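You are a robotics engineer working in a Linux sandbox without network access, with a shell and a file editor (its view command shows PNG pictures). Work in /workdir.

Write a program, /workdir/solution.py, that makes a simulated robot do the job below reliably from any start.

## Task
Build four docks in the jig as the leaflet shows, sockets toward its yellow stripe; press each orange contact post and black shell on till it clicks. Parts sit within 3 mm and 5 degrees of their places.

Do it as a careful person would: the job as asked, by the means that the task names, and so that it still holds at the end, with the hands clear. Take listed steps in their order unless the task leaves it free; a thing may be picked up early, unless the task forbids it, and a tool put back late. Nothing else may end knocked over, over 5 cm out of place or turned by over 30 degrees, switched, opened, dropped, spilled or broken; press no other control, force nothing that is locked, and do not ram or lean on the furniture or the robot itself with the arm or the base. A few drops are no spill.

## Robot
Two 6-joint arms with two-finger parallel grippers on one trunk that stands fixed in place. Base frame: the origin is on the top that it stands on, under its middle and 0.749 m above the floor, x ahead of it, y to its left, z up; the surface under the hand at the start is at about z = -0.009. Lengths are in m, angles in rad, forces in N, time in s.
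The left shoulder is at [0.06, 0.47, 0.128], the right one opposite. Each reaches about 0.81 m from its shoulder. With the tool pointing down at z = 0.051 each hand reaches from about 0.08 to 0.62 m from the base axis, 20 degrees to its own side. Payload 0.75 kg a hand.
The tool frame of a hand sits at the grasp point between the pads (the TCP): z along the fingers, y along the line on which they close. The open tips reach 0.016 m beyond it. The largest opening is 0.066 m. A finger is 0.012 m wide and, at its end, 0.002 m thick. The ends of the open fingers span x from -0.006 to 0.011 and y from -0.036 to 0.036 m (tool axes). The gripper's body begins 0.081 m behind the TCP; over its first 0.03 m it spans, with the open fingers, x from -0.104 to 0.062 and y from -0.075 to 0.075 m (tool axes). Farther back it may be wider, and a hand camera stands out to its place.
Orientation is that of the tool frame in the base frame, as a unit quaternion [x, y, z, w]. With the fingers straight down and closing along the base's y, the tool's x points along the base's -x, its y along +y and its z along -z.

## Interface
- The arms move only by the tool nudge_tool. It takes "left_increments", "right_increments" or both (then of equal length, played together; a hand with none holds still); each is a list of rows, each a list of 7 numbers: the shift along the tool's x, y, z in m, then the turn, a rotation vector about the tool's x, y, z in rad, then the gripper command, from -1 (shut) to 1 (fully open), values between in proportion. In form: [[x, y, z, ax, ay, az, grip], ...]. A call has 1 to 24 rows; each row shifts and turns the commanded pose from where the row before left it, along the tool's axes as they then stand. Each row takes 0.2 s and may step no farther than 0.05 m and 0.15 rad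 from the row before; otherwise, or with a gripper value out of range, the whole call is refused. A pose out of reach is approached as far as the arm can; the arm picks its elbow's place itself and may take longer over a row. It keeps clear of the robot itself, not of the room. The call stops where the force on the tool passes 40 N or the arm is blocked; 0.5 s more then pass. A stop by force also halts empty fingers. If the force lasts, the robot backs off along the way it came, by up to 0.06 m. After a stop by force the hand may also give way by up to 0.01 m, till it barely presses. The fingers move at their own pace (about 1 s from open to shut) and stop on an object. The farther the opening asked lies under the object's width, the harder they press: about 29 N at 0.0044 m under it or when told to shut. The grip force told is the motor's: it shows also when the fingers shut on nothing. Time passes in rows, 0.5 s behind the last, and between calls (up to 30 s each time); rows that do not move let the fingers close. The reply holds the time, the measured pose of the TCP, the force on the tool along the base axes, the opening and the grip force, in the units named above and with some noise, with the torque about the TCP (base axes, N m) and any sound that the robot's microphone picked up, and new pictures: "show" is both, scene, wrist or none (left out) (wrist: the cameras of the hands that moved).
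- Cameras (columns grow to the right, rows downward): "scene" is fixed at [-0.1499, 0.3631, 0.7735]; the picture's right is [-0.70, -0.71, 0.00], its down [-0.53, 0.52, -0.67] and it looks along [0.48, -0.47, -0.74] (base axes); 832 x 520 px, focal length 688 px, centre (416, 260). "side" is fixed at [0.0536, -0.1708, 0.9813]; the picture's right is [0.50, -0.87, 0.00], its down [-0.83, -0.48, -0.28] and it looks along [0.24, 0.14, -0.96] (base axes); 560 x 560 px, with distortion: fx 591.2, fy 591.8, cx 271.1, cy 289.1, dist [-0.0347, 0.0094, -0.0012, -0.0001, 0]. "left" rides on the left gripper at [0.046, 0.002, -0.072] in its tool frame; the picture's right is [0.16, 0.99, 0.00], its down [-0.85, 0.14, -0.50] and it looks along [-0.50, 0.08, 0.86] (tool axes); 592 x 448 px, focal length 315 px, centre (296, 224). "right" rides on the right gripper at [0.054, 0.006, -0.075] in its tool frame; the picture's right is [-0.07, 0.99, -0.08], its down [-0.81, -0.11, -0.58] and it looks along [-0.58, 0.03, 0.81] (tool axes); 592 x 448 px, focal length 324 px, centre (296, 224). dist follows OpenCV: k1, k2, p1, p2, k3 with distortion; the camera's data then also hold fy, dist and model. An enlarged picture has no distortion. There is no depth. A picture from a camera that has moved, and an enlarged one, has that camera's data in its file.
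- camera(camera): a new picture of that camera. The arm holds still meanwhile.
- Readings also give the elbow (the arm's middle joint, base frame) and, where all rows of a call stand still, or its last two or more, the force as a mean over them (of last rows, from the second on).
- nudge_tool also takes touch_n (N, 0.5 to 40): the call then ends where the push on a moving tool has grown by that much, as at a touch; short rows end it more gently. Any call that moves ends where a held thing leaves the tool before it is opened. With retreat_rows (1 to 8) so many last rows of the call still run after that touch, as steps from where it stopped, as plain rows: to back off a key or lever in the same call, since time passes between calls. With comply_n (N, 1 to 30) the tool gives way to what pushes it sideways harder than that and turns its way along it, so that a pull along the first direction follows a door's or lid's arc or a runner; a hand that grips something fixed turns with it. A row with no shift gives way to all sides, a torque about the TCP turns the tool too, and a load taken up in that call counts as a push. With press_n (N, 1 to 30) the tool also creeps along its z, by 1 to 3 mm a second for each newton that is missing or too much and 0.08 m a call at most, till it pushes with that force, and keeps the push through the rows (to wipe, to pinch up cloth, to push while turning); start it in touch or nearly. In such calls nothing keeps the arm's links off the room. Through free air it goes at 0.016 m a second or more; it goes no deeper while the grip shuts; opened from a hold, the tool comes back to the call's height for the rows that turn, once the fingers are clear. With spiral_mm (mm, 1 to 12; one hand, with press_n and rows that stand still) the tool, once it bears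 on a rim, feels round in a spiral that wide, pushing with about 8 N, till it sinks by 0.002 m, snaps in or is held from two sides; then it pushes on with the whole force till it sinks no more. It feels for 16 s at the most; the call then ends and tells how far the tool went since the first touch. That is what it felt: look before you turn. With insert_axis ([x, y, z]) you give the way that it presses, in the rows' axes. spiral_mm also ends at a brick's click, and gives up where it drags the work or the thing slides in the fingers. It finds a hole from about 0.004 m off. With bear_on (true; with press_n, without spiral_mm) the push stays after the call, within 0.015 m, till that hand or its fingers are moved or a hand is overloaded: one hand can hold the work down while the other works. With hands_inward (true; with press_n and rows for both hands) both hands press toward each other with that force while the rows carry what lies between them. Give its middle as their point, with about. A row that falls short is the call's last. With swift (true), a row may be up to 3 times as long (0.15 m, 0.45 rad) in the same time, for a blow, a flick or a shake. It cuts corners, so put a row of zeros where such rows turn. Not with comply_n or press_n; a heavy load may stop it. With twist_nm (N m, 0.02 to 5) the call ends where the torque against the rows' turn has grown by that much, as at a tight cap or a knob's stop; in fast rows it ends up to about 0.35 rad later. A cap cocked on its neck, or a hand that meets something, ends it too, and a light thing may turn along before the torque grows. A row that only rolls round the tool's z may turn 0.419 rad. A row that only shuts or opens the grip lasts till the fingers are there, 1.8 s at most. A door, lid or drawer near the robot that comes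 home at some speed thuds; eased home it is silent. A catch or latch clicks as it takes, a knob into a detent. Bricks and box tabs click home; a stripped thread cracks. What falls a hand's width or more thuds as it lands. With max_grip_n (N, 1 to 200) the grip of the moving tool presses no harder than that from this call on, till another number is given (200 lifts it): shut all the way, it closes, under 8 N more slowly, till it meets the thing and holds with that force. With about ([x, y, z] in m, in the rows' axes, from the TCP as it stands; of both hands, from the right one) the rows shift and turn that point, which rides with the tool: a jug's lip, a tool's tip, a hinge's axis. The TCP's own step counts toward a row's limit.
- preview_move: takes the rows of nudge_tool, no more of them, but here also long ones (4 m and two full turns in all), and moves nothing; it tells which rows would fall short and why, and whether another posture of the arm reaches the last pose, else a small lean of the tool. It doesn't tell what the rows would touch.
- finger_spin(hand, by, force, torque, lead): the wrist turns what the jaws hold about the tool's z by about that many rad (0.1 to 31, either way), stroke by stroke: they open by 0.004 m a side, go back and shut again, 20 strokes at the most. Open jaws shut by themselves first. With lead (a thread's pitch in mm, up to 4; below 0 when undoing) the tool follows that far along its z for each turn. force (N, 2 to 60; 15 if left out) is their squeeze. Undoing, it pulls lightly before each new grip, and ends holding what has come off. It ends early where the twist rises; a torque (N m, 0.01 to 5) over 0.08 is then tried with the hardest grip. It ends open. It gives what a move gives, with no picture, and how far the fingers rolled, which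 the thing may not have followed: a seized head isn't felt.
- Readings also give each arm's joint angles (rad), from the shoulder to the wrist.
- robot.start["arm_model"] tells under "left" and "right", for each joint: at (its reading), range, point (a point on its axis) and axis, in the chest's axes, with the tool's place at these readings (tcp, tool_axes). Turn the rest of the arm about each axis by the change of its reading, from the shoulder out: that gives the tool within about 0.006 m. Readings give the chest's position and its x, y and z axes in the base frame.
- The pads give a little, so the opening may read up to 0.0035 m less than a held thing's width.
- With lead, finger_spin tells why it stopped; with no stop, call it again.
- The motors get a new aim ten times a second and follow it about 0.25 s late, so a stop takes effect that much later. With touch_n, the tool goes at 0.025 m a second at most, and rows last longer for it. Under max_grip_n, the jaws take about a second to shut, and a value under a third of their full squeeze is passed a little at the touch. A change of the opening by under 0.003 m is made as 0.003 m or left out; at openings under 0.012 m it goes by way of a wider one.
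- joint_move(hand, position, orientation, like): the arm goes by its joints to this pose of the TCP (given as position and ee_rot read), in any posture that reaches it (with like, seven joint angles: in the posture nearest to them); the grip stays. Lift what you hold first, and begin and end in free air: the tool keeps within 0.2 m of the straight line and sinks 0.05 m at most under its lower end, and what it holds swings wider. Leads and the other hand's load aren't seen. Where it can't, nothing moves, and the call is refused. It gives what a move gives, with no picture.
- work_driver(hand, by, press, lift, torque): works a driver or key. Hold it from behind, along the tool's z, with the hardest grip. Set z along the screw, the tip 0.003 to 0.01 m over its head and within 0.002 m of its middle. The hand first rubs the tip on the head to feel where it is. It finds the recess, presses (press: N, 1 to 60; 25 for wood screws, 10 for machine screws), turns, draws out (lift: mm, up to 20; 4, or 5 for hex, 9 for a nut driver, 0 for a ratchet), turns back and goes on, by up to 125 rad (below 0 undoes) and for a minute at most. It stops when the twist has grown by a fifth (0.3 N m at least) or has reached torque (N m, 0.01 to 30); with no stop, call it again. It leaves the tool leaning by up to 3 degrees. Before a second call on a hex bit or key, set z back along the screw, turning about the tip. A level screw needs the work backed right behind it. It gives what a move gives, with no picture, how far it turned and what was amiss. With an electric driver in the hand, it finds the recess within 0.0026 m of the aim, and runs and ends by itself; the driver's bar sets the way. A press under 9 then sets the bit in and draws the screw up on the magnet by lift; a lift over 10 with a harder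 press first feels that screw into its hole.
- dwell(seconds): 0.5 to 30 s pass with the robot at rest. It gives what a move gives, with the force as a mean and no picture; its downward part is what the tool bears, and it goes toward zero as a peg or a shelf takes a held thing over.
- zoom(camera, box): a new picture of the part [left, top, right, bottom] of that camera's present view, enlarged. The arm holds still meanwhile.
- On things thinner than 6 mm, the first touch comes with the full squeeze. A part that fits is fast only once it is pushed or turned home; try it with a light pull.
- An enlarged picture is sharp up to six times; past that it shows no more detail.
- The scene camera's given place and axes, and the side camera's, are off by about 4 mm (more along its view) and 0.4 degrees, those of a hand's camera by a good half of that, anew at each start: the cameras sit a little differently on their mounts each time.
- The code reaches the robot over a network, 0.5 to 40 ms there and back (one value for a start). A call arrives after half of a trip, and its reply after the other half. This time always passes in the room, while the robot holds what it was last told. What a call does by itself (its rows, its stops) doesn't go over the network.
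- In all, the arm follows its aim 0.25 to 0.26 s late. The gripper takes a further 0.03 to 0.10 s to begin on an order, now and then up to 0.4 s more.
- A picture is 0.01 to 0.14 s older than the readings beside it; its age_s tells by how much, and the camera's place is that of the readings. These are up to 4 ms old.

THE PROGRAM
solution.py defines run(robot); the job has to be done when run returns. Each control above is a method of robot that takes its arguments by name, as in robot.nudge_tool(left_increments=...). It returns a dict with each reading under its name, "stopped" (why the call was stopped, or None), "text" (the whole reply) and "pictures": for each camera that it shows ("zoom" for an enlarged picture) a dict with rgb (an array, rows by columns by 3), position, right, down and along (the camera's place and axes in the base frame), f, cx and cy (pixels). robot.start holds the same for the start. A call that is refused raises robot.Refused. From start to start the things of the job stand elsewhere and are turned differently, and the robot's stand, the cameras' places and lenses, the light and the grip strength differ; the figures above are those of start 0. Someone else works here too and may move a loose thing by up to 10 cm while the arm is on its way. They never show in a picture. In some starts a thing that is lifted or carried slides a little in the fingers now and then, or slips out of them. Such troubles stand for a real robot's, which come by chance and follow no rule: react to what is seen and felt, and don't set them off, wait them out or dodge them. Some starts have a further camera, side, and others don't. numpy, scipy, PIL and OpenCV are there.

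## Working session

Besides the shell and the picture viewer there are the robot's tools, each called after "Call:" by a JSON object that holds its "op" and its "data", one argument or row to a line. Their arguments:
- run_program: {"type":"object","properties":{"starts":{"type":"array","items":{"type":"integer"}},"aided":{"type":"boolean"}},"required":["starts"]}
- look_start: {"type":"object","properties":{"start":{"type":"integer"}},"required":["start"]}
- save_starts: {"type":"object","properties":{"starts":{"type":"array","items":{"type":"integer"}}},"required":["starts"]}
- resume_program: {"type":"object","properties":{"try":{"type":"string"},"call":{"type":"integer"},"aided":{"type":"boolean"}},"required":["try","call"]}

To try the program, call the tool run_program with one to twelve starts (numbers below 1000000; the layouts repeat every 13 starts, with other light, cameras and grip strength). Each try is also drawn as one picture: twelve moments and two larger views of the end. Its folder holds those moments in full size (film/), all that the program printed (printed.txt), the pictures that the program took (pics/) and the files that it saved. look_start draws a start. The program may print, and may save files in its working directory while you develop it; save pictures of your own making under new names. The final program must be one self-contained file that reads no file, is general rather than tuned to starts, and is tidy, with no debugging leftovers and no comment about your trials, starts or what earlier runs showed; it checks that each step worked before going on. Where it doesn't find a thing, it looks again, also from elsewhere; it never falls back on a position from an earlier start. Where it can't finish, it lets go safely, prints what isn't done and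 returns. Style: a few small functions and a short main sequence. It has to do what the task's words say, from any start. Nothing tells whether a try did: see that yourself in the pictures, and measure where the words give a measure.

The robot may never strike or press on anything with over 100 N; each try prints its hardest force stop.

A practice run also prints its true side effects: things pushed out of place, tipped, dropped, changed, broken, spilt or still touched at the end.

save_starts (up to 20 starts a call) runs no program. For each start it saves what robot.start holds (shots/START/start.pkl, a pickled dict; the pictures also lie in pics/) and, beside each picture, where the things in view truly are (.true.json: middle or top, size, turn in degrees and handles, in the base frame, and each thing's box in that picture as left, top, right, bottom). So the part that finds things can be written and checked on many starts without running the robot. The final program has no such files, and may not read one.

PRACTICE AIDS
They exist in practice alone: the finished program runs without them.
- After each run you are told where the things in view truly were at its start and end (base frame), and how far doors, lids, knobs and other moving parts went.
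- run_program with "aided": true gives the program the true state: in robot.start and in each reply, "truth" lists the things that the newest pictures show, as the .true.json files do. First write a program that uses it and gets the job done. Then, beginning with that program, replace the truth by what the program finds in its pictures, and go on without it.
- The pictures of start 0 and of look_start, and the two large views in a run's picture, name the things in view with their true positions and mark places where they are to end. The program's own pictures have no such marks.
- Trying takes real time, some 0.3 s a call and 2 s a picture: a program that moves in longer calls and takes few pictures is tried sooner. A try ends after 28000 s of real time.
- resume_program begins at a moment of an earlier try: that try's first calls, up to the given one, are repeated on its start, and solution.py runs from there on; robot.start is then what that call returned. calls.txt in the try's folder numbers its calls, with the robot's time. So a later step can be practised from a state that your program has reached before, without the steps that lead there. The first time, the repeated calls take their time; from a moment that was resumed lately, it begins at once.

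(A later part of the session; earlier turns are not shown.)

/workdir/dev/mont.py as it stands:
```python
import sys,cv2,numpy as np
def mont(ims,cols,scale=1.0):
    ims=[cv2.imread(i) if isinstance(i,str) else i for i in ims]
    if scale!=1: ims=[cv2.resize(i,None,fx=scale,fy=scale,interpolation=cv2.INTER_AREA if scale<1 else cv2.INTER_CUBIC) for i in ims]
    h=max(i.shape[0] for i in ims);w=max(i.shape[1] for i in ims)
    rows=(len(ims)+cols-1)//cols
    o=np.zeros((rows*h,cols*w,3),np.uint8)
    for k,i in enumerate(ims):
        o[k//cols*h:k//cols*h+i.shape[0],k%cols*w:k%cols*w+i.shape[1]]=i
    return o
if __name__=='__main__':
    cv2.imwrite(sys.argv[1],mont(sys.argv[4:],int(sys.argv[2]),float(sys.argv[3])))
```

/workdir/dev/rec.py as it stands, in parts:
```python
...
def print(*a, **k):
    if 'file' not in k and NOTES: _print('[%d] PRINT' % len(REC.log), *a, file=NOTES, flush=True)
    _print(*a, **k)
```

```bash
cd /workdir; cat src/h_hand.py
```

```text
# ---------------------------------------------------------------- handling

def track(bench, view, part, reach, tilt, yaws=(0,)):
    """Finds a part near where it is thought to lie, and tilted about so much from that; tells whether it is there."""
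    guesses = [moved(part.pose, np.r_[0, 0, z, 0, 0, yaw * DEG]) for yaw in yaws for z in (0, -3.5, 3.5)]
    cover = bench.around(part.middle, 130, part)
    found, score = view.find(part.kind.shape, guesses, reach, (5, 5, 5, tilt, tilt, 0.15), cover, 2)
    if score > 0.68:
        part.pose = found
    return score > 0.68


def track_held(bench, view, part, hand):
    """Finds a part in the fingers, where it mostly stays put, or else sinks, rises or swings; tells whether it is there."""
    shape, cover = part.kind.shape, bench.around(part.middle, 130, part)

    def fitted(slide, swing):
        pivot = hand @ turn(y=np.arctan2(hand[2, 0], hand[2, 2])) if slide else hand
        guess = pivot @ turn(y=swing * DEG) @ shift(z=slide) @ inv(pivot) @ part.pose
        found, score = view.fit(shape, guess, 1.2, (0.04, 0.5, 2, 0.005, 0.02, 0.02), cover, pivot)
        return found, score - 0.03 * bool(slide) - 0.05 * bool(swing)

    def freed(guess):
        found, score = view.fit(shape, guess, 1.2, (2, 2, 3, 0.1, 0.1, 0.1), cover, hand)
        return found, score - 2 / shape.radius   # the smaller the part, the less one picture tells of its distance
    best = fitted(0, 0)
    if best[1] < 0.9:
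        slipped = best_of(itertools.starmap(fitted, itertools.product((0, -3, -6, 3), (0, -10, 10, -20, 20))))
        best = best_of([slipped, freed(slipped[0]), freed(best[0])])
    if best[1] < 0.72:
        found, score = view.find(shape, [part.pose, best[0]], 6, (3, 3, 3, 0.1, 0.1, 0.1), cover, 2)
        best = best_of([best, (found, score - 0.07)])
    part.pose = best[0]
    return best[1] > 0.6


def sight_nest(bench, arm, view, nest, cover=()):
    """Corrects the arm, and a picture that it took of a nest, by where the jig shows in it."""
    place = bench.nests[nest]
    cover = [*cover, *bench.around(place[:3, 3], 120)]
    tilt = place @ turn(*between(np.eye(4), arm.trim)[3:5]) @ inv(place)   # as calibrated: a close view tells little of it
    site, score = view.find(bench.jig, [shift(z=z) @ tilt for z in (0, -3, 3)], 6, (5, 5, 5, 0.004, 0.004, 0.02), cover, 2)
    if score < 0.52:
        raise Trouble("the jig is not where it was")
    arm.trim, view.camera = inv(site) @ arm.trim, inv(site) @ view.camera
    view.cover = [(shape, inv(site) @ place) for shape, place in view.cover]


def refit(bench, view, part, cover=()):
    """Brings the pose of a dock's part up to date, as far as a picture shows it; False if it shows that the part is gone."""
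    cover = [*cover, *bench.around(part.middle, 110, part)]
    found, score = view.fit(part.kind.shape, part.pose, 1.5, (1, 1, 0.1, 0.002, 0.002, 0.02), cover)
    if score > 0.6:
        part.pose = moved(part.pose, between(part.pose, found) * (1, 1, 0, 0, 0, 1))
    return score > 0.44


def in_seat(bench, part, nest):
    """Whether a part lies flat in its place in a nest."""
    offs = min((part.corners - Part(part.kind, bench.nests[nest] @ seat).corners for seat in part.kind.seats), key=norm)
    return (norm(offs.mean(0)[:2]) < 2.6 and norm(offs[:, :2], axis=1).max() < 4.5
            and -4 < offs[:, 2].max() < min(2.8, 0.6 * part.kind.lead))


class Hold:
    """A part on its way in a hand."""

    def __init__(self, bench, move):
        self.bench, self.move, self.arm, self.part = bench, move, move.arm, move.part
        self.origin, self.goal, self.held = move.part.pose, move.goal, inv(move.grip.hand)
        self.drift = np.zeros(2)   # how the part strayed when it was last lowered

    def pick(self):
        """Takes the part, steering by the camera."""
        bench, arm, part, grip = self.bench, self.arm, self.part, self.move.grip
        clear = max(4, apply(self.held, part.kind.shape.corners)[:, 2].max())
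        bench.travel(arm, part.pose @ grip.hand @ shift(z=clear + 22))
        arm.grip(self.move.opening)
        for above, slack in ((clear + 4, (0.9, 0.9, 2)), (0, (0.9, 0.9, 0.9))):
            view, tilt = arm.look(part.corners, 12), 0.004 + 0.3 * norm(between(part.pose, flattened(part.pose)))
            if not (track(bench, view, part, 8, tilt) or track(bench, view, part, 8, tilt + 0.06)):
                raise Trouble(f"a {part.kind.name} is not where it was")
            arm.go(part.pose @ grip.hand @ shift(z=above + 0.7), pace=4)
            if (inv(part.pose @ grip.hand) @ arm.hand)[2, 3] < above + 6:
                arm.settle(part.pose @ grip.hand @ shift(z=above), (*slack, 0.025, 0.025, 0.025))
        if norm((arm.hand - part.pose @ grip.hand)[:3, 3]) > 3:
            raise Trouble(f"the fingers did not get round a {part.kind.name}")
        self.clasp()
        self.origin, self.held = part.pose, inv(arm.hand) @ part.pose
        self.held = shift(y=-apply(self.held, grip.hand[:3, 3])[1]) @ self.held
        bench.forget(part)
        arm.lift(arm.hand[2, 3] + 12)
        self.see()

    def clasp(self):
        """Brings the hand to rest, on the part's ledge if it has one, and shuts the fingers, gently at first."""
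        arm, grip = self.arm, self.move.grip
        arm.push(0)
        if grip.ledge:
            arm.grip(grip.width + 1.5)
            arm.go(arm.hand @ shift(z=-4), pace=2, learn=False)
            arm.push(0)
        for force in (7, 200):
            arm.grip(0, force)
            if abs(arm.width - grip.width) > 2 + 0.15 * grip.width:
                arm.grip(self.move.opening)
                raise Trouble(f"a {self.part.kind.name} was not gripped")

    def see(self):
        """Measures how the part sits in the fingers; gives the picture, which shows the goal too if that is near."""
        arm, part = self.arm, self.part
        part.pose = arm.hand @ self.held
        goal = self.goal if norm((self.goal - part.pose)[:2, 3]) < 60 else part.pose
        view = arm.look(np.r_[part.corners, apply(goal, part.kind.shape.corners)], 25)
        if not (arm.holding and track_held(self.bench, view, part, arm.hand)):
            raise Trouble(f"a {part.kind.name} has slipped")
        self.held = inv(arm.hand) @ part.pose
        return view

    def over(self, height):
        """The hand's pose with the part so far above its goal."""
        return shift(z=height) @ self.goal @ inv(self.held)

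    def carry(self, height, aside=0.0):
        """Brings the part to so far above and beside its goal."""
        shape, goal = self.part.kind.shape, shift(x=aside) @ self.over(height)
        hanging = max(hand[2, 3] - apply(hand @ self.held, shape.corners)[:, 2].min() for hand in (self.arm.hand, goal))
        self.bench.travel(self.arm, goal, hanging, shape.radius)

    def let_go(self):
        arm = self.arm
        arm.push(0)
        self.part.pose = arm.hand @ self.held
        arm.grip(max(self.move.grip.width, arm.width + 1) + RELEASE)
        self.bench.loose.append(self.part)
        arm.lift(self.part.corners[:, 2].max() + 18)

    def set_down(self):
        """Lowers the part at its goal till it bears on something, and lets it go."""
        arm = self.arm
        self.carry(12)
        with contextlib.suppress(Trouble):
            self.see()
        arm.settle(self.over(8), (2, 2, 2, 0.015, 0.015, 0.04), self.held)
        for depth in (3, 6, 9):
            arm.go(self.over(-depth), pace=2, learn=False)
            if (arm.hand - self.over(-depth))[2, 3] > 2.5:
                break
        self.let_go()

    def miss(self, nest):
        """Looks at the part and at the dock that it goes on; gives how far it is from its seat."""
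        bench, kind, dock = self.bench, self.part.kind, self.bench.docks[nest]
        view = self.see()
        sight_nest(bench, self.arm, view, nest, [(kind.shape, self.part.pose)])
        self.part.pose = self.arm.hand @ self.held
        for other in dock:
            if not refit(bench, view, other, [(kind.shape, self.part.pose)]):
                raise Trouble(f"the {other.kind.name} in nest {nest + 1} has moved")
        play = dock[kind.on].pose @ inv(bench.nests[nest] @ dock[kind.on].kind.seats[0]) if dock else np.eye(4)
        self.goal = shift(*-self.drift) @ play @ self.move.goal
        return between(self.goal, self.part.pose)

    def line_up(self, nest, height, aim):
        """Looks and corrects till the part hangs so far above its seat, to within aim."""
        slack = np.array([aim, aim, 1.2, 0.02, 0.02, 0.012])
        self.arm.go(self.over(height), pace=4)
        for _ in range(6):
            if (abs(self.miss(nest) - (0, 0, height, 0, 0, 0)) < slack * (1, 1, 1.5, 1.5, 1.5, 1.5)).all():
                break
            self.arm.settle(self.over(height), slack, self.held)

    def press(self, hardest, hand):
        """Bears down harder and harder till the part clicks, the hand slides from this pose, or the force gets too high."""
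        arm = self.arm
        for force in range(6, hardest + 1, 3):
            slide = (arm.hand - hand)[:3, 3]
            if not arm.clicked and norm(slide[:2]) < 8 and slide[2] > -4 and arm.force < 33:
                arm.push(force)

    def press_on_top(self):
        """Presses a part that stands in its seat home with the fingertips, which shut lightly round any pins on it."""
        arm, shape = self.arm, self.part.kind.shape
        top = pose(self.over(0)[:3, :3], apply(self.goal, shape.pieces[0][-1].mean(0)))
        arm.grip(14)
        for height in (10, 4):
            arm.go(shift(z=height) @ top, pace=4)
            arm.settle(shift(z=height) @ top, (0.7, 0.7, 1.2, 0.03, 0.03, 0.03))
        arm.grip(0, 7)
        try:
            arm.go(shift(z=-2) @ top, pace=2, learn=False)
            self.press(30, top)
            arm.push(0)
        finally:
            arm.withdraw()
        if not arm.clicked:
            raise Trouble(f"a {self.part.kind.name} did not click")

    def seat(self, nest):
        """Brings the part into its seat, presses it home if it is one that clicks, and lets it go."""
        arm, kind = self.arm, self.part.kind
        top = max([kind.lead, *(part.corners[:, 2].max() - self.goal[2, 3] for part in self.bench.docks[nest])])
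        covers = kind is self.bench.kinds[-1]
        if covers:   # a last look at what it will hide
            self.carry(top + 20, np.copysign(48, (self.origin - self.goal)[0, 3]))
            self.miss(nest)
        self.carry(top + 10)
        self.miss(nest)
        if covers:
            self.line_up(nest, top - 10, 1.0)
        for _ in range(7):
            self.line_up(nest, kind.lead + 2.2, kind.aim)
            arm.go(self.over(-2), pace=2, learn=False)
            miss = self.miss(nest)
            if miss[2] < min(0.7 * kind.lead - 0.8, 3.2) or arm.clicked:
                break
            self.drift = np.clip(0.5 * miss[:2], -0.6, 0.6)
        else:
            raise Trouble(f"a {kind.name} does not go into its seat")
        if kind.clicks:
            self.press(21, arm.hand)
        self.let_go()
        if kind.clicks and not arm.clicked:
            self.press_on_top()
        self.part.pose = self.goal

    def carry_out(self, nest):
        """Makes the move. If that fails, what is still held is put back, unless it has clicked home."""
        arm = self.arm
        arm.clicked = False
        try:
            self.pick()
            if in_seat(self.bench, Part(self.part.kind, self.goal), nest):
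                self.seat(nest)
            else:
                self.set_down()
        except Trouble:
            if arm.clicked:
                self.part.pose = self.goal
                return arm.withdraw()
            if arm.holding:
                self.goal = self.origin
                with contextlib.suppress(Trouble):
                    self.set_down()
            self.bench.forget(self.part)
            raise


# ---------------------------------------------------------------- the job

def inspect(bench, arm, part, nest):
    """Checks by the camera that a part that was let go is in its seat."""
    view = arm.look(part.corners, 60 - part.kind.shape.radius)
    sight_nest(bench, arm, view, nest)
    if not (track(bench, view, part, 3, 0.03) and in_seat(bench, part, nest)):
        bench.forget(part)
        raise Trouble(f"a {part.kind.name} is not in its seat")


def seek_afresh(bench, parts):
    """Looks closely at parts that may have been seen wrongly, and from other sides for any that are then missing."""
    for part in parts:
        bench.forget(part)
        bench.attempt(scan, bench.arms[int(part.middle[0] > 0)], part.middle, 250, 120)
    survey(bench, [parts[0].kind], (50, -50))


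def choose(bench, kind, nest):
    """Plans the next move, after a close look at the part that it takes and at what lies beside that."""
    for look_closely in (True, False):
        if not bench.stock(kind):
            survey(bench, [kind])
        parts = bench.stock(kind)
        if not parts:
            raise Trouble(f"no {kind.name} was found")
        try:
            move = plan(bench, parts, nest)
        except Trouble:
            seek_afresh(bench, parts)
            raise
        if look_closely:
            scan(bench, move.arm, move.part.middle, 200, 35 + kind.shape.radius, (0, 0, 0.6, -0.6)[len(bench.tried) // 2 % 4])
    return move


def add_part(bench, kind, nest):
    """One move toward having a part of this kind in a nest."""
    move = choose(bench, kind, nest)
    bench.tried += [(move.arm, place @ move.grip.hand) for place in (move.part.pose, move.goal)]
    Hold(bench, move).carry_out(nest)
    if in_seat(bench, Part(kind, move.goal), nest):
        if kind.clicks:
            bench.clicks.add((nest, kind))
        else:
            inspect(bench, move.arm, move.part, nest)
        bench.enrol(move.part, nest)


def accept_part(bench, part, nest):
    """Takes a close look at a part that was found in its seat, and leaves it there."""
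    arm = bench.busy or bench.arms[nest // 2]
    bench.face(arm, part.middle, 160)
    inspect(bench, arm, part, nest)
    bench.enrol(part, nest)


def plainest(dock):
    """The part of a dock that shows best from above."""
    return max(dock, key=lambda part: part.kind.breadth)


def recheck(bench, arm, nest):
    """Looks at where a dock is and at which parts it still has."""
    dock, middle = bench.docks[nest], bench.nests[nest][:3, 3]
    view, top = arm.look([middle], 60), plainest(dock)
    sight_nest(bench, arm, view, nest)
    places = [inv(top.pose) @ part.pose for part in dock]
    there = track(bench, view, top, 25, 0.03, sorted(range(-40, 41, 5), key=abs))
    base = bedded(top.pose, top.kind) if in_seat(bench, top, nest) else top.pose
    for part, place in zip(dock, places):
        part.pose = base @ place
    kept = [part for part in dock if part.kind.clicks or refit(bench, view, part)]
    dock[:] = kept if there and kept[:2] == dock[:2] else []


def review(bench, nest):
    """Looks anew at a nest and at what lies near it. A dock that is hidden by its loose shell is taken to be as it was."""
    arm, middle = bench.busy or bench.arms[nest // 2], bench.nests[nest][:3, 3]
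    scan(bench, arm, middle, 215, 90)
    if bench.docks[nest] and not any([part.kind] == bench.lacking(nest) == bench.kinds[-1:] for part in bench.loose_in(nest)):
        for part in bench.loose_in(nest):
            bench.forget(part)
        recheck(bench, arm, nest)
        scan(bench, arm, middle, 215, 90)


def straighten(bench, nest):
    """Puts a dock that has come out of its nest back into it, as one piece."""
    dock, top = bench.docks[nest], plainest(bench.docks[nest])
    places = {part: inv(dock[0].pose) @ part.pose for part in dock}
    outer = top if top.kind.clicks else dock[0]
    grips = [replace(grip, hand=places[outer] @ grip.hand) for grip in outer.kind.grips]
    shape = Shape([apply(places[part], piece) for part in dock for piece in part.kind.shape.pieces])
    whole = Part(replace(dock[0].kind, name="dock", grips=grips, shape=shape), dock[0].pose)
    if not bench.lacking(nest):
        bench.jolted.add(nest)
    bench.docks[nest] = []
    bench.loose.append(whole)
    try:
        Hold(bench, plan(bench, [whole], nest)).carry_out(nest)
    finally:
        bench.forget(whole)
        bench.docks[nest] = [Part(part.kind, whole.pose @ place) for part, place in places.items()]
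    if not askew(bench, nest):
        review(bench, nest)


def askew(bench, nest):
    return bool(bench.docks[nest]) and not in_seat(bench, plainest(bench.docks[nest]), nest)


def advance(bench, nest):
    """The next step for a nest: counts a part that is in it, clears a stray one, adds one, or straightens the dock."""
    wanted = None if askew(bench, nest) else bench.lacking(nest)[0]
    seated = [part for part in bench.loose_in(nest) if part.kind is wanted and in_seat(bench, part, nest)]
    strays = [part for part in bench.loose_in(nest) if part.kind is not wanted]
    if seated and (not wanted.clicks or (nest, wanted) in bench.clicks):
        accept_part(bench, seated[0], nest)
    elif strays:
        Hold(bench, plan_aside(bench, max(strays, key=lambda part: part.middle[2]), nest)).carry_out(nest)
    elif wanted:
        add_part(bench, wanted, nest)
    else:
        straighten(bench, nest)


def look_again(bench, nest):
    """After a setback, looks at the dock, at where the hand was, and for the part that it was after."""
    arm = bench.busy or bench.arms[0]
    place = arm.hand[:3, 3]
    review(bench, nest)
    if norm(bench.from_pole(place)) > 140:
        scan(bench, arm, place, 250, 120)
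    survey(bench, bench.lacking(nest)[:1], (0,))


def build_dock(bench, nest):
    """Works on a dock till it is done or there have been too many setbacks; a part that can't be found counts as several."""
    setbacks = 0
    for _ in range(30):
        if setbacks < 10 and (bench.lacking(nest) or askew(bench, nest)) and not bench.attempt(advance, nest):
            bench.attempt(look_again, nest)
            setbacks += 1 if all(map(bench.stock, bench.lacking(nest)[:1])) else 4


def report(bench):
    """Prints what is done and what isn't."""
    for nest in range(len(NESTS)):
        faults = [f"lacks its {kind.name}" for kind in bench.lacking(nest)] + ["is out of place"] * askew(bench, nest)
        faults += ["was jolted after it was closed, so its ring may be off its peg"] * (nest in bench.jolted)
        print(f"Dock {nest + 1} {', '.join(faults) or 'is done'}.")


def set_up(robot):
    """The bench, with the arms calibrated and the parts looked for; None if that fails."""
    for _ in range(3):
        try:
            bench = Bench(robot)
            survey(bench, bench.kinds, (0,))
            return bench
        except Trouble as trouble:
            print(f"Setback: {trouble}.")
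    return None


def building_order(bench):
    """The leaflet's first nest, then the others from the outside in: the middle ones serve to pass parts between the arms."""
    return [0, *sorted(range(1, len(NESTS)), key=lambda nest: -abs((inv(bench.arms[0].base) @ bench.nests[nest])[1, 3]))]


def run(robot):
    """Builds the docks one by one, then looks each one over and mends what is amiss."""
    bench = set_up(robot)
    if bench is None:
        print("No dock is built.")
        return
    for nest in building_order(bench):
        build_dock(bench, nest)
    for nest in range(len(NESTS)):
        bench.attempt(review, nest)
        build_dock(bench, nest)
    bench.attempt(Bench.park)
    report(bench)
```

```bash
cd /workdir/dev; python z10.py 050 "range(500,509)"; cat z10.py; cat bycall.py; grep -n "held thing\|left the tool" ../runs/050_start509/calls.txt | head; wc -l ../runs/050_start509/calls.txt; cat z11.py
```

```text
import sys,cv2,numpy as np
from bycall import pics
from mont import mont
ims=[]
for s in eval(sys.argv[2]):
    run='%s_start%d'%(sys.argv[1],s);P=pics(run);S=sorted(P)
    z=[c for c,n in zip(S,S[1:]) if 'zoom' in P[c] and 'zoom' not in P[n]]
    cams=[c for c in S if 'zoom' not in P[c]][-8:]
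    for k in range(4):
        c=S[S.index(cams[2*k+1])-1];im=cv2.imread(P[c]);im=(255*(im/255.)**.6).astype('uint8');h,w=im.shape[:2]
        im=cv2.resize(im[:,w//8:-w//8],(200,200),interpolation=cv2.INTER_AREA);cv2.putText(im,'%d/%d'%(s,k+1),(3,14),0,.5,(0,0,255),2);ims.append(im)
cv2.imwrite('/tmp/m.png',mont(ims,8,1))
import sys,os,re,cv2
from mont import mont
def pics(run):
    d=f'/workdir/runs/{run}'
    calls=[int(l.split()[0]) for l in open(d+'/calls.txt') if l.split()[-1] in('zoom','camera')]
    fs=sorted((f for f in os.listdir(d+'/pics') if f.endswith('.png') and not f.startswith('000_')),key=lambda f:int(f.split('_')[0]))
    if len(calls)!=len(fs): print('mismatch',len(calls),len(fs))
    return {c:d+'/pics/'+f for c,f in zip(calls,fs)}
if __name__=='__main__':
    p=pics(sys.argv[1]); ims=[]
    for c in sys.argv[4:]:
        im=cv2.imread(p[int(c)]); im=cv2.resize(im,(592,448)); cv2.putText(im,c,(5,25),0,0.9,(0,255,255),2); ims.append(im)
    cv2.imwrite('/tmp/m.png',mont(ims,int(sys.argv[2]),float(sys.argv[3])))
2762 ../runs/050_start509/calls.txt
exec(open('off.py').read())
import json
from bycall import pics
RUN='042_start412'
P=pics(RUN); start=pickle.load(open('/workdir/shots/412/start.pkl','rb'))
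kindof={int(l.split()[0]):l.split()[-1] for l in open(f'/workdir/runs/{RUN}/calls.txt') if l.split()[0].isdigit()}
def pic(c): return dict(json.load(open(P[c][:-4]+'.json')),rgb=cv2.imread(P[c])[...,::-1].copy())
def cam(p): return frame_from([p[k] for k in('right','down','along')],p['position'])
Q=sorted(P)
def look(s,*a):
    c=Q.pop(0);p=pic(c);given=inv(s.chain.home)@cam(s.lens)
    s.angles=s.chain.angles(cam(p)@inv(given));v=s.view_of(p);v.n=c;return v
Arm.look=look;Arm.go=lambda *a,**k:None;Arm.jump=lambda *a:None
b=Bench(FakeRobot(start));print(b.scale,Q[0])
class _P(pickle.Pickler):
    def persistent_id(s,o):
        if isinstance(o,FakeRobot): return 'robot'
        if isinstance(o,Kind): return 'kind '+o.name
        if isinstance(o,type) and o.__name__ in('Arm','Chain','Part','Shape','Bench'): return o.__name__
docks=[[Part(k,n@k.seats[0]) for k in b.kinds] for n in b.nests]
with open('/workdir/dev/s412.pkl','wb') as f:
    pickle.dump(b.scale,f);_P(f).dump((dict(arms=b.arms,loose=[],docks=docks,busy=b.arms[1],tried=[],clicks=set()),{}))
```

View /tmp/m.png

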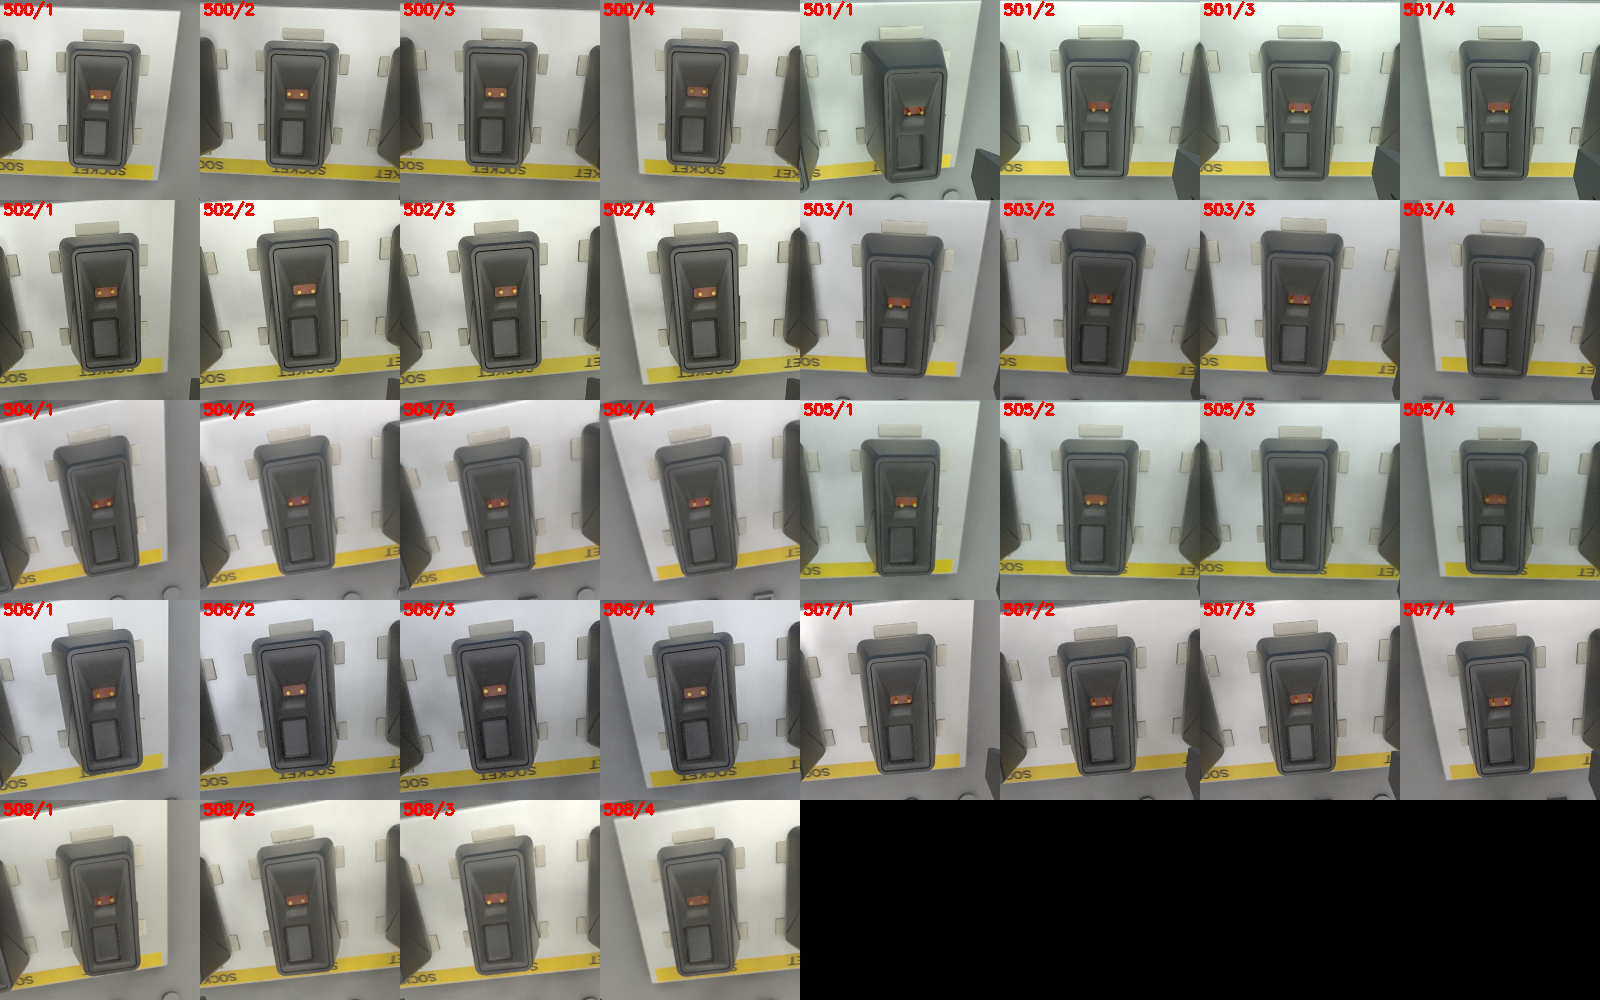

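View /workdir/runs/050_start509/film.png

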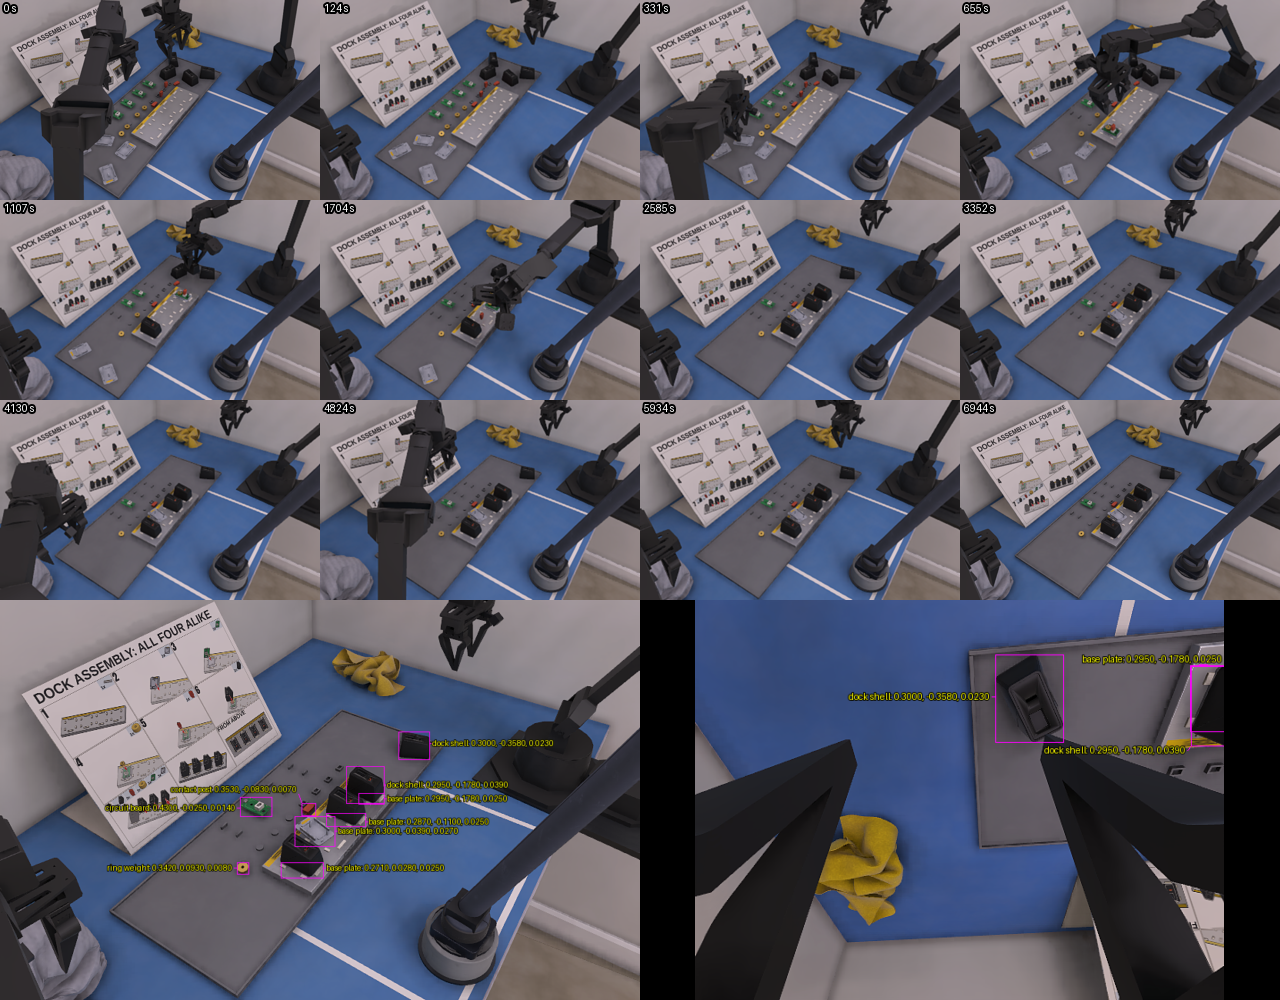

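```bash
cd /workdir/dev; awk '$2>1900 && $2<2400' ../runs/050_start509/calls.txt | head -5; python - <<'E'
L=[l.split() for l in open('/workdir/runs/050_start509/calls.txt')]
print(L[:3])
s=''
for l in L:
    if l[0].isdigit() and 1000<int(l[0])<1500: s+= (' %s:'%l[0] if int(l[0])%20==0 else '')+l[-1][0]
print(s)
E
cat off.py; cat ../src/c_view.py; sed -n 1,60p ../src/b_shapes.py
```

```text
888 1900.6 s nudge_tool
889 1900.6 s camera
890 1900.8 s zoom
891 1907.0 s nudge_tool
892 1912.5 s nudge_tool
[['1', '2.2', 's', 'joint_move'], ['2', '3.8', 's', 'joint_move'], ['3', '9.2', 's', 'nudge_tool']]
nnnjnnnnczzznnczncn 1020:nnjnnnczznncncznjnnn 1040:cnncncznnncncnncnczn 1060:nnjnncncnczznnncncnn 1080:cnncznnnjnnnnczznncn 1100:cznnnjnnncnncncznnjn 1120:nnncnncnczznnncncnnc 1140:ncznnnnjnnczncnczznn 1160:ncncnncnncnnnnjnnnnc 1180:zznncncznnjnnncznncn 1200:cnnjnnncnncnczznnncn 1220:cnncncznnnnjnczncncz 1240:nnncncnncnncznnjnncz 1260:zncnnnjnnnnczzznnczn 1280:cnnjnnnczznncncznjnn 1300:ncnncncznnncncnncncz 1320:nnnjnncncnczznnncncn 1340:ncnncznnnjnnnnczzznn 1360:czncnnnjnnnczznncncz 1380:njnnncnncncznnncncnn 1400:cncznnnjnncnncnczznn 1420:ncncnncnncznnnjnnnnc 1440:zznncncznnnjnnncnncn 1460:cznnjnnnncnncnczznnn 1480:cncnncncznnnnjnncznc
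import pickle,glob,sys,time,os,functools
sys.path.insert(0,'/workdir/dev')
from mont import mont
from plot import plot
for f in sorted(glob.glob('/workdir/src/*.py')): exec(compile(open(f).read(),f,'exec'))
np.set_printoptions(precision=2,suppress=True,linewidth=220)
def pp(T): return '(%.1f %.1f %.1f | %.1f %.1f %.1f)' % (*T[:3, 3], *Rotation.from_matrix(T[:3, :3]).as_euler('xyz', degrees=True))
def dd(d): return np.r_[d[:3], d[3:] / DEG]
class Run:
    def __init__(s,d):
        s.dir=d;s.name=d.split('/')[-1].replace('_start','/');D=pickle.load(open(d+'/rec.pkl','rb'));s.start,s.log,s.data=D['start'],D['log'],D['data']
        s.views={x['n']:x for x in s.data if x['k']=='view'}
        s.scale=([x['scale'] for x in s.data if 'scale' in x]+[1])[0]
        s.files=dict(zip([i+1 for i,l in enumerate(s.log) if l[2].get('pictures')],sorted((f for f in glob.glob(d+'/pics/*.png') if '/000_' not in f),key=lambda f:int(f.split('/')[-1].split('_')[0]))))
    def of(s,k): return [x for x in s.data if x['k']==k]
    def picture(s,n):
        (c,p),=s.log[n-1][2]['pictures'].items();f=s.files[n]
        return dict(p,rgb=cv2.imread(f)[...,::-1].copy())
    def view(s,n):
        x=s.views[n];v=View(s.picture(n),x['cam'],[(finger_shape(x['w']+2.5),x['hand'])]);v.grey=x['grey'];return v
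def runs(pat): return [Run(os.path.dirname(f)) for f in sorted(glob.glob('/workdir/runs/%s/rec.pkl'%pat))]
def draw(v,items,sc=1,crop=False,text='',cover=()):
    o=cv2.resize((255*(v.rgb[...,::-1]/255.)**.7).astype('uint8'),None,fx=sc,fy=sc,interpolation=cv2.INTER_CUBIC if sc>1 else cv2.INTER_AREA);U=[]
    for (S,T),c in zip(items,[(255,0,255),(0,255,255),(255,255,0),(0,0,255),(0,255,0)]*9):
        uv=(v.edges(S,T,[*cover,*[i for i in items if i[0] is not S and i[0].radius<100]])[1]+.5)*sc-.5;U.append(uv)
        for a,b in uv: cv2.circle(o,(int(a*16),int(b*16)),8,c,-1,cv2.LINE_AA,4)
    if crop:
        uv=np.concatenate(U);a=np.maximum(uv.min(0)-15,0).astype(int);b=(uv.max(0)+15).astype(int);o=o[a[1]:b[1],a[0]:b[0]].copy()
    for i,t in enumerate(text.split('\n')): cv2.putText(o,t,(2,12+13*i),0,.42,(0,0,0),3);cv2.putText(o,t,(2,12+13*i),0,.42,(255,255,255))
    return o
def show(ims,cols,sc=1,f='/tmp/a.png'): cv2.imwrite(f,mont(ims,cols,sc))
def resid(v,S,T,cover=(),R=None):
    eye=v.camera[:3,3];pts,px,nr,w=v.edges(S,T,cover);k=v.per_mm(apply(T,S.middle));R=R or max(3,.4*k)
    off,cnt=v.steps(px,nr,R);L=cnt*np.exp(-.5*(off/(R/3))**2);W=L.sum(1);m=(L*off).sum(1)/(W+1e-9);w=w*W/(W+.25)
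    loc=apply(inv(v.camera),pts);pull=np.c_[nr,-(nr*loc[:,:2]).sum(1)/loc[:,2]]*v.focal/loc[:,2:]@v.camera[:3,:3].T
    return pts,np.c_[pull,np.cross(pts-T[:3,3],pull)],m,w*(3/R)**2
def bundle(build,par,free,obs,its=5,step=1.,doubt=(10,10,10,.1,.1,.1),reach=.6,**kw):
    """obs: [view, pose, scale, cover]"""
    from scipy.spatial import cKDTree
    par=dict(par);p0=dict(par);T0=[o[1] for o in obs]
    for it in range(its):
        ed=lambda p:np.concatenate([edges_of(np.array(x)) for x in build(**p)])[:,:2]
        E=ed(par);cnt=np.maximum(1,(norm(E[:,1]-E[:,0],axis=1)/step).round().astype(int));al=np.concatenate([(np.arange(c)+.5)/c for c in cnt])[:,None]
        def pts(E): E=np.repeat(E,cnt,0);return E[:,0]+al*(E[:,1]-E[:,0])
        P=pts(E);dP=np.array([(pts(ed({**par,k:par[k]+1e-3}))-P)/1e-3 for k in free]);tree=cKDTree(P)
        A=np.eye(len(free))*2.;B=np.array([p0[k]-par[k] for k in free])*.5;sc=[];rs=[]
        for o,t0 in zip(obs,T0):
            v,T,s,cov=o;S=Shape(build(**par),s,step,**kw);T,x=v.fit(S,T,reach,doubt,cov);o[1]=T;sc.append(x)
            X,J,m,w=resid(v,S,T,cov);i=tree.query(apply(inv(T),X)/s)[1];rs.append(np.sqrt((w*m*m).sum()/w.sum()))
            Pr=np.diag(np.array(doubt,float)**-2)*4
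            Jp=np.einsum('nk,pnk->np',J[:,:3]@T[:3,:3],dP[:,i])*s;Hi=inv(J.T@(J*w[:,None])+Pr);C=Jp.T@(J*w[:,None])
            A+=Jp.T@(Jp*w[:,None])-C@Hi@C.T;B+=Jp.T@(w*m)-C@Hi@(J.T@(w*m)+Pr@between(T,t0))
        for k,x in zip(free,np.linalg.solve(A,B)): par[k]+=x
    print(', '.join('%s=%.2f(%.2f)'%(k,par[k],e) for k,e in zip(free,np.sqrt(np.diag(inv(A))))),'score',np.mean(sc).round(3),'rms',np.mean(rs).round(3))
    return par
class FakeRobot:
    Refused=KeyError
    def __init__(s,start): s.start=start
def load(path):
    f=open(path,'rb');scale=pickle.load(f);g=globals();keep=g['Arm'],g['calibrate'];kinds=kinds_of_parts(scale)
    class U(pickle.Unpickler):
        def persistent_load(s,k): return None if k=='robot' else [x for x in kinds if x.name==k[5:]][0] if k.startswith('kind ') else g[k]
    d,extra=U(f).load();arms=list(d['arms']);g['Arm']=lambda *a:arms.pop(0);g['calibrate']=lambda a:scale
    b=Bench(None);g['Arm'],g['calibrate']=keep;b.__dict__.update(d);b.kinds=kinds;return b
def states(run): return sorted(glob.glob('/workdir/runs/%s/state_*.pkl'%run),key=lambda f:int(f.split('_')[-1][:-4]))


# ---------------------------------------------------------------- pictures

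class View:
    """A picture, the pose of the camera that took it, and the things known to be in its way."""

    def __init__(self, picture, camera, cover):
        self.rgb, self.camera, self.cover = picture["rgb"], camera, cover
        self.focal, self.centre = picture["f"], np.array([picture["cx"], picture["cy"]]) - 0.5
        self.size = np.array(self.rgb.shape[1::-1])
        self.tones = cv2.GaussianBlur(np.float32(255 * (self.rgb / 255) ** 0.7), (0, 0), 0.7)
        self.grain = max(1.0, 2.5 * np.median(norm(np.diff(self.tones[::4], axis=1), axis=2)) / 1.73)

    def pixels(self, points):
        local = apply(inv(self.camera), points)
        return local[..., :2] / np.maximum(local[..., 2:], 1) * self.focal + self.centre

    def on_level(self, pixel, height):
        ray = self.camera[:3, :3] @ np.r_[pixel - self.centre, self.focal]
        return self.camera[:3, 3] + ray * (height - self.camera[2, 3]) / ray[2]

    def per_mm(self, point):
        return self.focal / max(apply(inv(self.camera), point)[2], 30)

    def frames(self, pixels):
        return ((pixels > 3) & (pixels < self.size - 4)).all(1)

    def edges(self, shape, frame, cover):
        """The shape's edge samples that are in sight: places, pixels, normals and lengths."""
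        eye = self.camera[:3, 3]
        chosen = shape.showing(apply(inv(frame), eye))
        points = apply(frame, shape.points[chosen])
        pixels = self.pixels(points)
        seen = self.frames(pixels)
        for other, place in [*self.cover, *cover]:
            seen &= ~other.hides(apply(inv(place), eye), apply(inv(place), points + 2 * unit(eye - points)), 0.4)
        ways = (self.pixels(points + 0.1 * shape.ways[chosen] @ frame[:3, :3].T) - pixels)[seen] / 0.1
        weights = shape.weights[chosen][seen] * norm(ways, axis=1) / self.per_mm(apply(frame, shape.middle))
        return points[seen], pixels[seen], unit(ways[:, ::-1]) * (1, -1), weights

    def steps(self, pixels, normals, reach):
        """The strongest steps in tone along each normal: their offsets and how much each counts."""
        offsets = np.arange(-reach - 1.5, reach + 1.6, 0.5)
        lines = np.float32(pixels[:, None] + offsets[:, None] * normals[:, None])
        aside = np.float32(normals[:, None, ::-1] * (1, -1))
        tones = sum(cv2.remap(self.tones, lines + by * aside, None, cv2.INTER_CUBIC, borderMode=cv2.BORDER_REPLICATE)
                    for by in (-1.5, 0, 1.5)) / 3
        slope = norm(tones[:, 2:] - tones[:, :-2], axis=2) / 1.73
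        before, here, after = slope[:, :-2], slope[:, 1:-1], slope[:, 2:]
        shading = cv2.erode(slope, np.ones((1, 15)))[:, 1:-1]
        strength = np.where((here > before) & (here >= after), here - shading, 0)
        offsets = offsets[2:-2] + np.clip((before - after) / np.minimum(before - 2 * here + after, -1e-6), -1, 1) / 4
        best = np.argsort(-strength, 1)[:, :4]
        offsets, strength = (np.take_along_axis(values, best, 1) for values in (offsets, strength))
        clear = strength ** 3 / (strength ** 3 + self.grain ** 3)
        return offsets, clear * np.sqrt(strength / (strength[:, :1] + 1e-6))

    def fit(self, shape, guess, reach, doubt, cover=(), pivot=None):
        """The pose near the guess at which the shape's edges lie on the picture's, and the share that do.

        Edges are sought within reach (mm). The doubt says how far the guess may be shifted and turned
        in the pivot's frame; without a pivot, that is a level frame at the shape's middle. Edges behind
        the cover count half.
        """
        frame = pivot = shift(*apply(guess, shape.middle)) if pivot is None else pivot
        own, axes = inv(pivot) @ guess, np.kron(np.eye(2), pivot[:3, :3]) / doubt
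        prior = axes @ axes.T
        per_mm = self.per_mm(apply(guess, shape.middle))
        finest = max(3.0, 0.4 * per_mm)
        for radius in np.geomspace(max(reach * per_mm, finest), finest, 4):
            points, pixels, normals, weights = self.edges(shape, frame @ own, cover)
            if len(points) < 15:
                return guess, 0.5
            offsets, counts = self.steps(pixels, normals, radius)
            local = apply(inv(self.camera), points)
            pull = np.c_[normals, -(normals * local[:, :2]).sum(1) / local[:, 2]] * self.focal / local[:, 2:]
            pull = pull @ self.camera[:3, :3].T
            rates, step, back = np.c_[pull, np.cross(points - frame[:3, 3], pull)], np.zeros(6), between(frame, pivot)
            for spread in np.geomspace(radius / 2, radius / 5, 6):
                likely = counts * np.exp(-0.5 * ((offsets - (rates @ step)[:, None]) / spread) ** 2)
                weighted = rates.T * weights / (likely.sum(1) + 0.25) / (2 * spread) ** 2
                step = np.linalg.solve((weighted * likely.sum(1)) @ rates + prior,
                                       weighted @ (likely * offsets).sum(1) + prior @ back)
            frame = moved(frame, step)
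        near = counts * (abs(offsets - (rates @ step)[:, None]) < 0.5 * finest)
        whole = max(weights.sum(), self.edges(shape, frame @ own, ())[3].sum()) if cover else weights.sum()
        return frame @ own, 0.5 + (np.minimum(1, 1.5 * near.max(1)) - 0.5) @ weights / whole

    def search(self, shape, guesses, reach, cover=()):
        """The guesses, each slid level by up to reach (mm) to where it matches best, the best first."""
        per_mm = self.per_mm(apply(guesses[0], shape.middle))
        cell = max(1.0, per_mm * min(0.6, shape.radius / 35))
        small = cv2.resize(self.tones, None, fx=1 / cell, fy=1 / cell, interpolation=cv2.INTER_AREA)
        slope = (cv2.Sobel(small, -1, 1, 0) + 1j * cv2.Sobel(small, -1, 0, 1)) / 8
        field = (slope ** 2).mean(2) / ((abs(slope) ** 2).mean(2) + (1.5 * self.grain) ** 2)
        span = int(reach * per_mm / cell) + 1
        field = np.pad(cv2.GaussianBlur(np.dstack([field.real, field.imag]), (0, 0), 0.8), ((span,) * 2, (span,) * 2, (0, 0)))
        windows = np.lib.stride_tricks.sliding_window_view(field, (2 * span + 1,) * 2, (0, 1))
        found = []
        for guess in guesses:
            _, pixels, normals, weights = (values[::2] for values in self.edges(shape, guess, cover))
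            columns, rows = np.minimum((pixels + 0.5) / cell, np.array(small.shape[1::-1]) - 1).astype(int).T
            wanted = np.c_[normals[:, 0] ** 2 - normals[:, 1] ** 2, 2 * normals.prod(1)] * weights[:, None]
            match = np.tensordot(np.float32(wanted), windows[rows, columns], 2) / (weights.sum() + 10)
            best = np.array(np.unravel_index(match.argmax(), match.shape))[::-1]
            middle = apply(guess, shape.middle)
            slide = self.on_level(self.pixels(middle) + (best - span) * cell, middle[2]) - middle
            found.append((-match.max(), len(found), shift(*slide) @ guess))
        return [frame for _, _, frame in sorted(found)]

    def find(self, shape, guesses, reach, doubt, cover=(), tries=3):
        """The best fit that starts from any of the guesses, or beside the best; the first one wins a tie."""
        def best_from(starts, reach):
            return best_of(self.fit(shape, start, reach, doubt, cover) for start in starts)
        found, score = best_from(self.search(shape, guesses, reach, cover)[:tries], 1.5)
        if score < 0.45:
            return found, score
        farther, down = 0.035 * (apply(found, shape.middle) - self.camera[:3, 3]), self.camera[:3, 1]
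        hops = [shift(*farther * far + down * low) @ found for far in (0, -1, 1) for low in (0, -1, 1)]
        kept, hopped = best_from(guesses[:1], 0.7), best_from(hops[:1 if shape.radius > 100 else 9], 0.7)
        return hopped if hopped[1] > kept[1] + 0.02 else kept

    def shows(self, places):
        """Whether each of the places is in the picture's upper part and clear of the fingers."""
        clear = np.zeros(self.size[::-1], np.uint8)
        clear[1:self.size[1] * 5 // 9, 1:-1] = 1
        fingers, hand = self.cover[0]
        for finger in fingers.pieces:
            blot(clear, self.pixels(apply(hand, finger.reshape(-1, 3))), 10)
        columns, rows = np.moveaxis(np.clip(self.pixels(places), 0, self.size - 1).astype(int), -1, 0)
        return clear[rows, columns] > 0

    def colours(self, places):
        return np.float32(cv2.remap(self.rgb, np.float32(self.pixels(places)), None, cv2.INTER_LINEAR))


def best_of(fits):
    return max(fits, key=lambda fitted: fitted[1])


def blot(mask, corners, margin):
    """Clears a mask within these corners and a margin around them."""
    hull = cv2.convexHull(np.int32(corners + 0.5))
    cv2.polylines(cv2.fillConvexPoly(mask, hull, 0), [hull], True, 0, 2 * margin)


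def coloured(rgb, colour):
    """Where a picture has this colour; its values are shares of the tray's grey."""
    red, green, blue = np.moveaxis(rgb, -1, 0)
    return {"yellow": (np.minimum(red, green) > 1.35 * blue) & (green > 0.68 * red) & (red > 0.85 * green) & (red > 0.7),
            "green": (green > 1.3 * red) & (green > 1.2 * blue) & (green > 0.4),
            "orange": (red > 1.55 * green) & (red > 1.55 * blue) & (red > 0.6),
            "black": rgb.max(-1) < 0.55}[colour]


def level_grid(low, high, height):
    """Places on a level, a millimetre apart, as rows along x."""
    x, y = np.meshgrid(np.arange(low[0], high[0]), np.arange(low[1], high[1]))
    return np.dstack([x, y, np.full(x.shape, float(height))])


# ---------------------------------------------------------------- wire models

def outline(half_x, half_y, z, radius=0.0, x=0.0, y=0.0, slope=0.0):
    """The corners of a rectangle with rounded corners, anticlockwise."""
    arc = np.linspace(0, np.pi / 2, 4 if radius else 1)
    signs = [(1, 1), (-1, 1), (-1, -1), (1, -1)]
    points = np.concatenate([np.c_[x + sx * (half_x - radius) + radius * np.cos(arc + k * np.pi / 2),
                                   y + sy * (half_y - radius) + radius * np.sin(arc + k * np.pi / 2)]
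                             for k, (sx, sy) in enumerate(signs)])
    return np.c_[points, z + slope * points[:, 1]]


def circle(radius, z, x=0.0, y=0.0):
    arc = np.linspace(0, 2 * np.pi, 24 if radius > 5 else 16, endpoint=False)
    return np.c_[x + radius * np.cos(arc), y + radius * np.sin(arc), np.full_like(arc, z)]


def box(half_x, half_y, low, high, radius=0.0, x=0.0, y=0.0):
    return [outline(half_x, half_y, z, radius, x, y) for z in (low, high)]


def edges_of(loops):
    """Each edge of a stack of loops: its two ends and the normals of the faces beside it."""
    caps = [unit(np.cross(loop, np.roll(loop, -1, 0)).sum(0)) * np.ones_like(loop) for loop in loops[[0, -1]]]
    onward = np.roll(loops, -1, 1)
    if len(loops) == 1:
        return np.stack([loops[0], onward[0], *caps], 1)
    sides = unit(np.cross(onward[1:] - loops[:-1], loops[1:] - onward[:-1]))
    faces = np.concatenate([[-caps[0]], sides, [caps[1]]])
    level = np.stack([loops, onward, faces[:-1], faces[1:]], 2)
    upright = np.stack([loops[:-1], loops[1:], np.roll(sides, 1, 1), sides], 2)
    return np.concatenate([level, upright]).reshape(-1, 4, 3)


class Shape:
    """Convex solids (stacks of loops) and marks (single loops), sampled along their edges."""

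    def __init__(self, pieces, scale=1.0, step=1.0, creases=True):
        self.pieces = pieces = [np.array(piece) * scale for piece in pieces]
        self.corners = np.concatenate([piece.reshape(-1, 3) for piece in pieces])
        self.middle = (self.corners.min(0) + self.corners.max(0)) / 2
        self.radius = norm(self.corners - self.middle, axis=1).max()
        self.solids = [np.unique(ConvexHull(piece.reshape(-1, 3)).equations.round(5), axis=0)
                       for piece in pieces if len(piece) > 1]
        edges = np.concatenate([edges_of(piece) for piece in pieces])
        length = norm(edges[:, 1] - edges[:, 0], axis=1) / step / scale
        counts = np.maximum(1, length.round().astype(int))
        shares = np.concatenate([(np.arange(count) + 0.5) / count for count in counts])[:, None]
        first, second, *self.faces = np.repeat(edges, counts, 0).transpose(1, 0, 2)
        self.points, self.ways = first + shares * (second - first), unit(second - first)
        self.weights = np.repeat(length / counts, counts)
        marked = (self.faces[0] == self.faces[1]).all(1)
        self.sharp = marked | (((self.faces[0] * self.faces[1]).sum(1) < 0.6) & creases)
        self.raised = self.points + 1.6 * marked[:, None] * self.faces[0]   # marks may lie a little under the surface

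    def hides(self, eye, points, margin):
        """Which of the points the shape, grown by the margin, hides from the eye."""
        hidden = np.zeros(len(points), bool)
```

Call:
{"op": "save_starts", "data": {
  "starts": [509]
}}

```text
shots/509: start.pkl, pics/000_scene.true.json, pics/000_right.true.json, pics/000_left.true.json, pics/000_side.true.json
```

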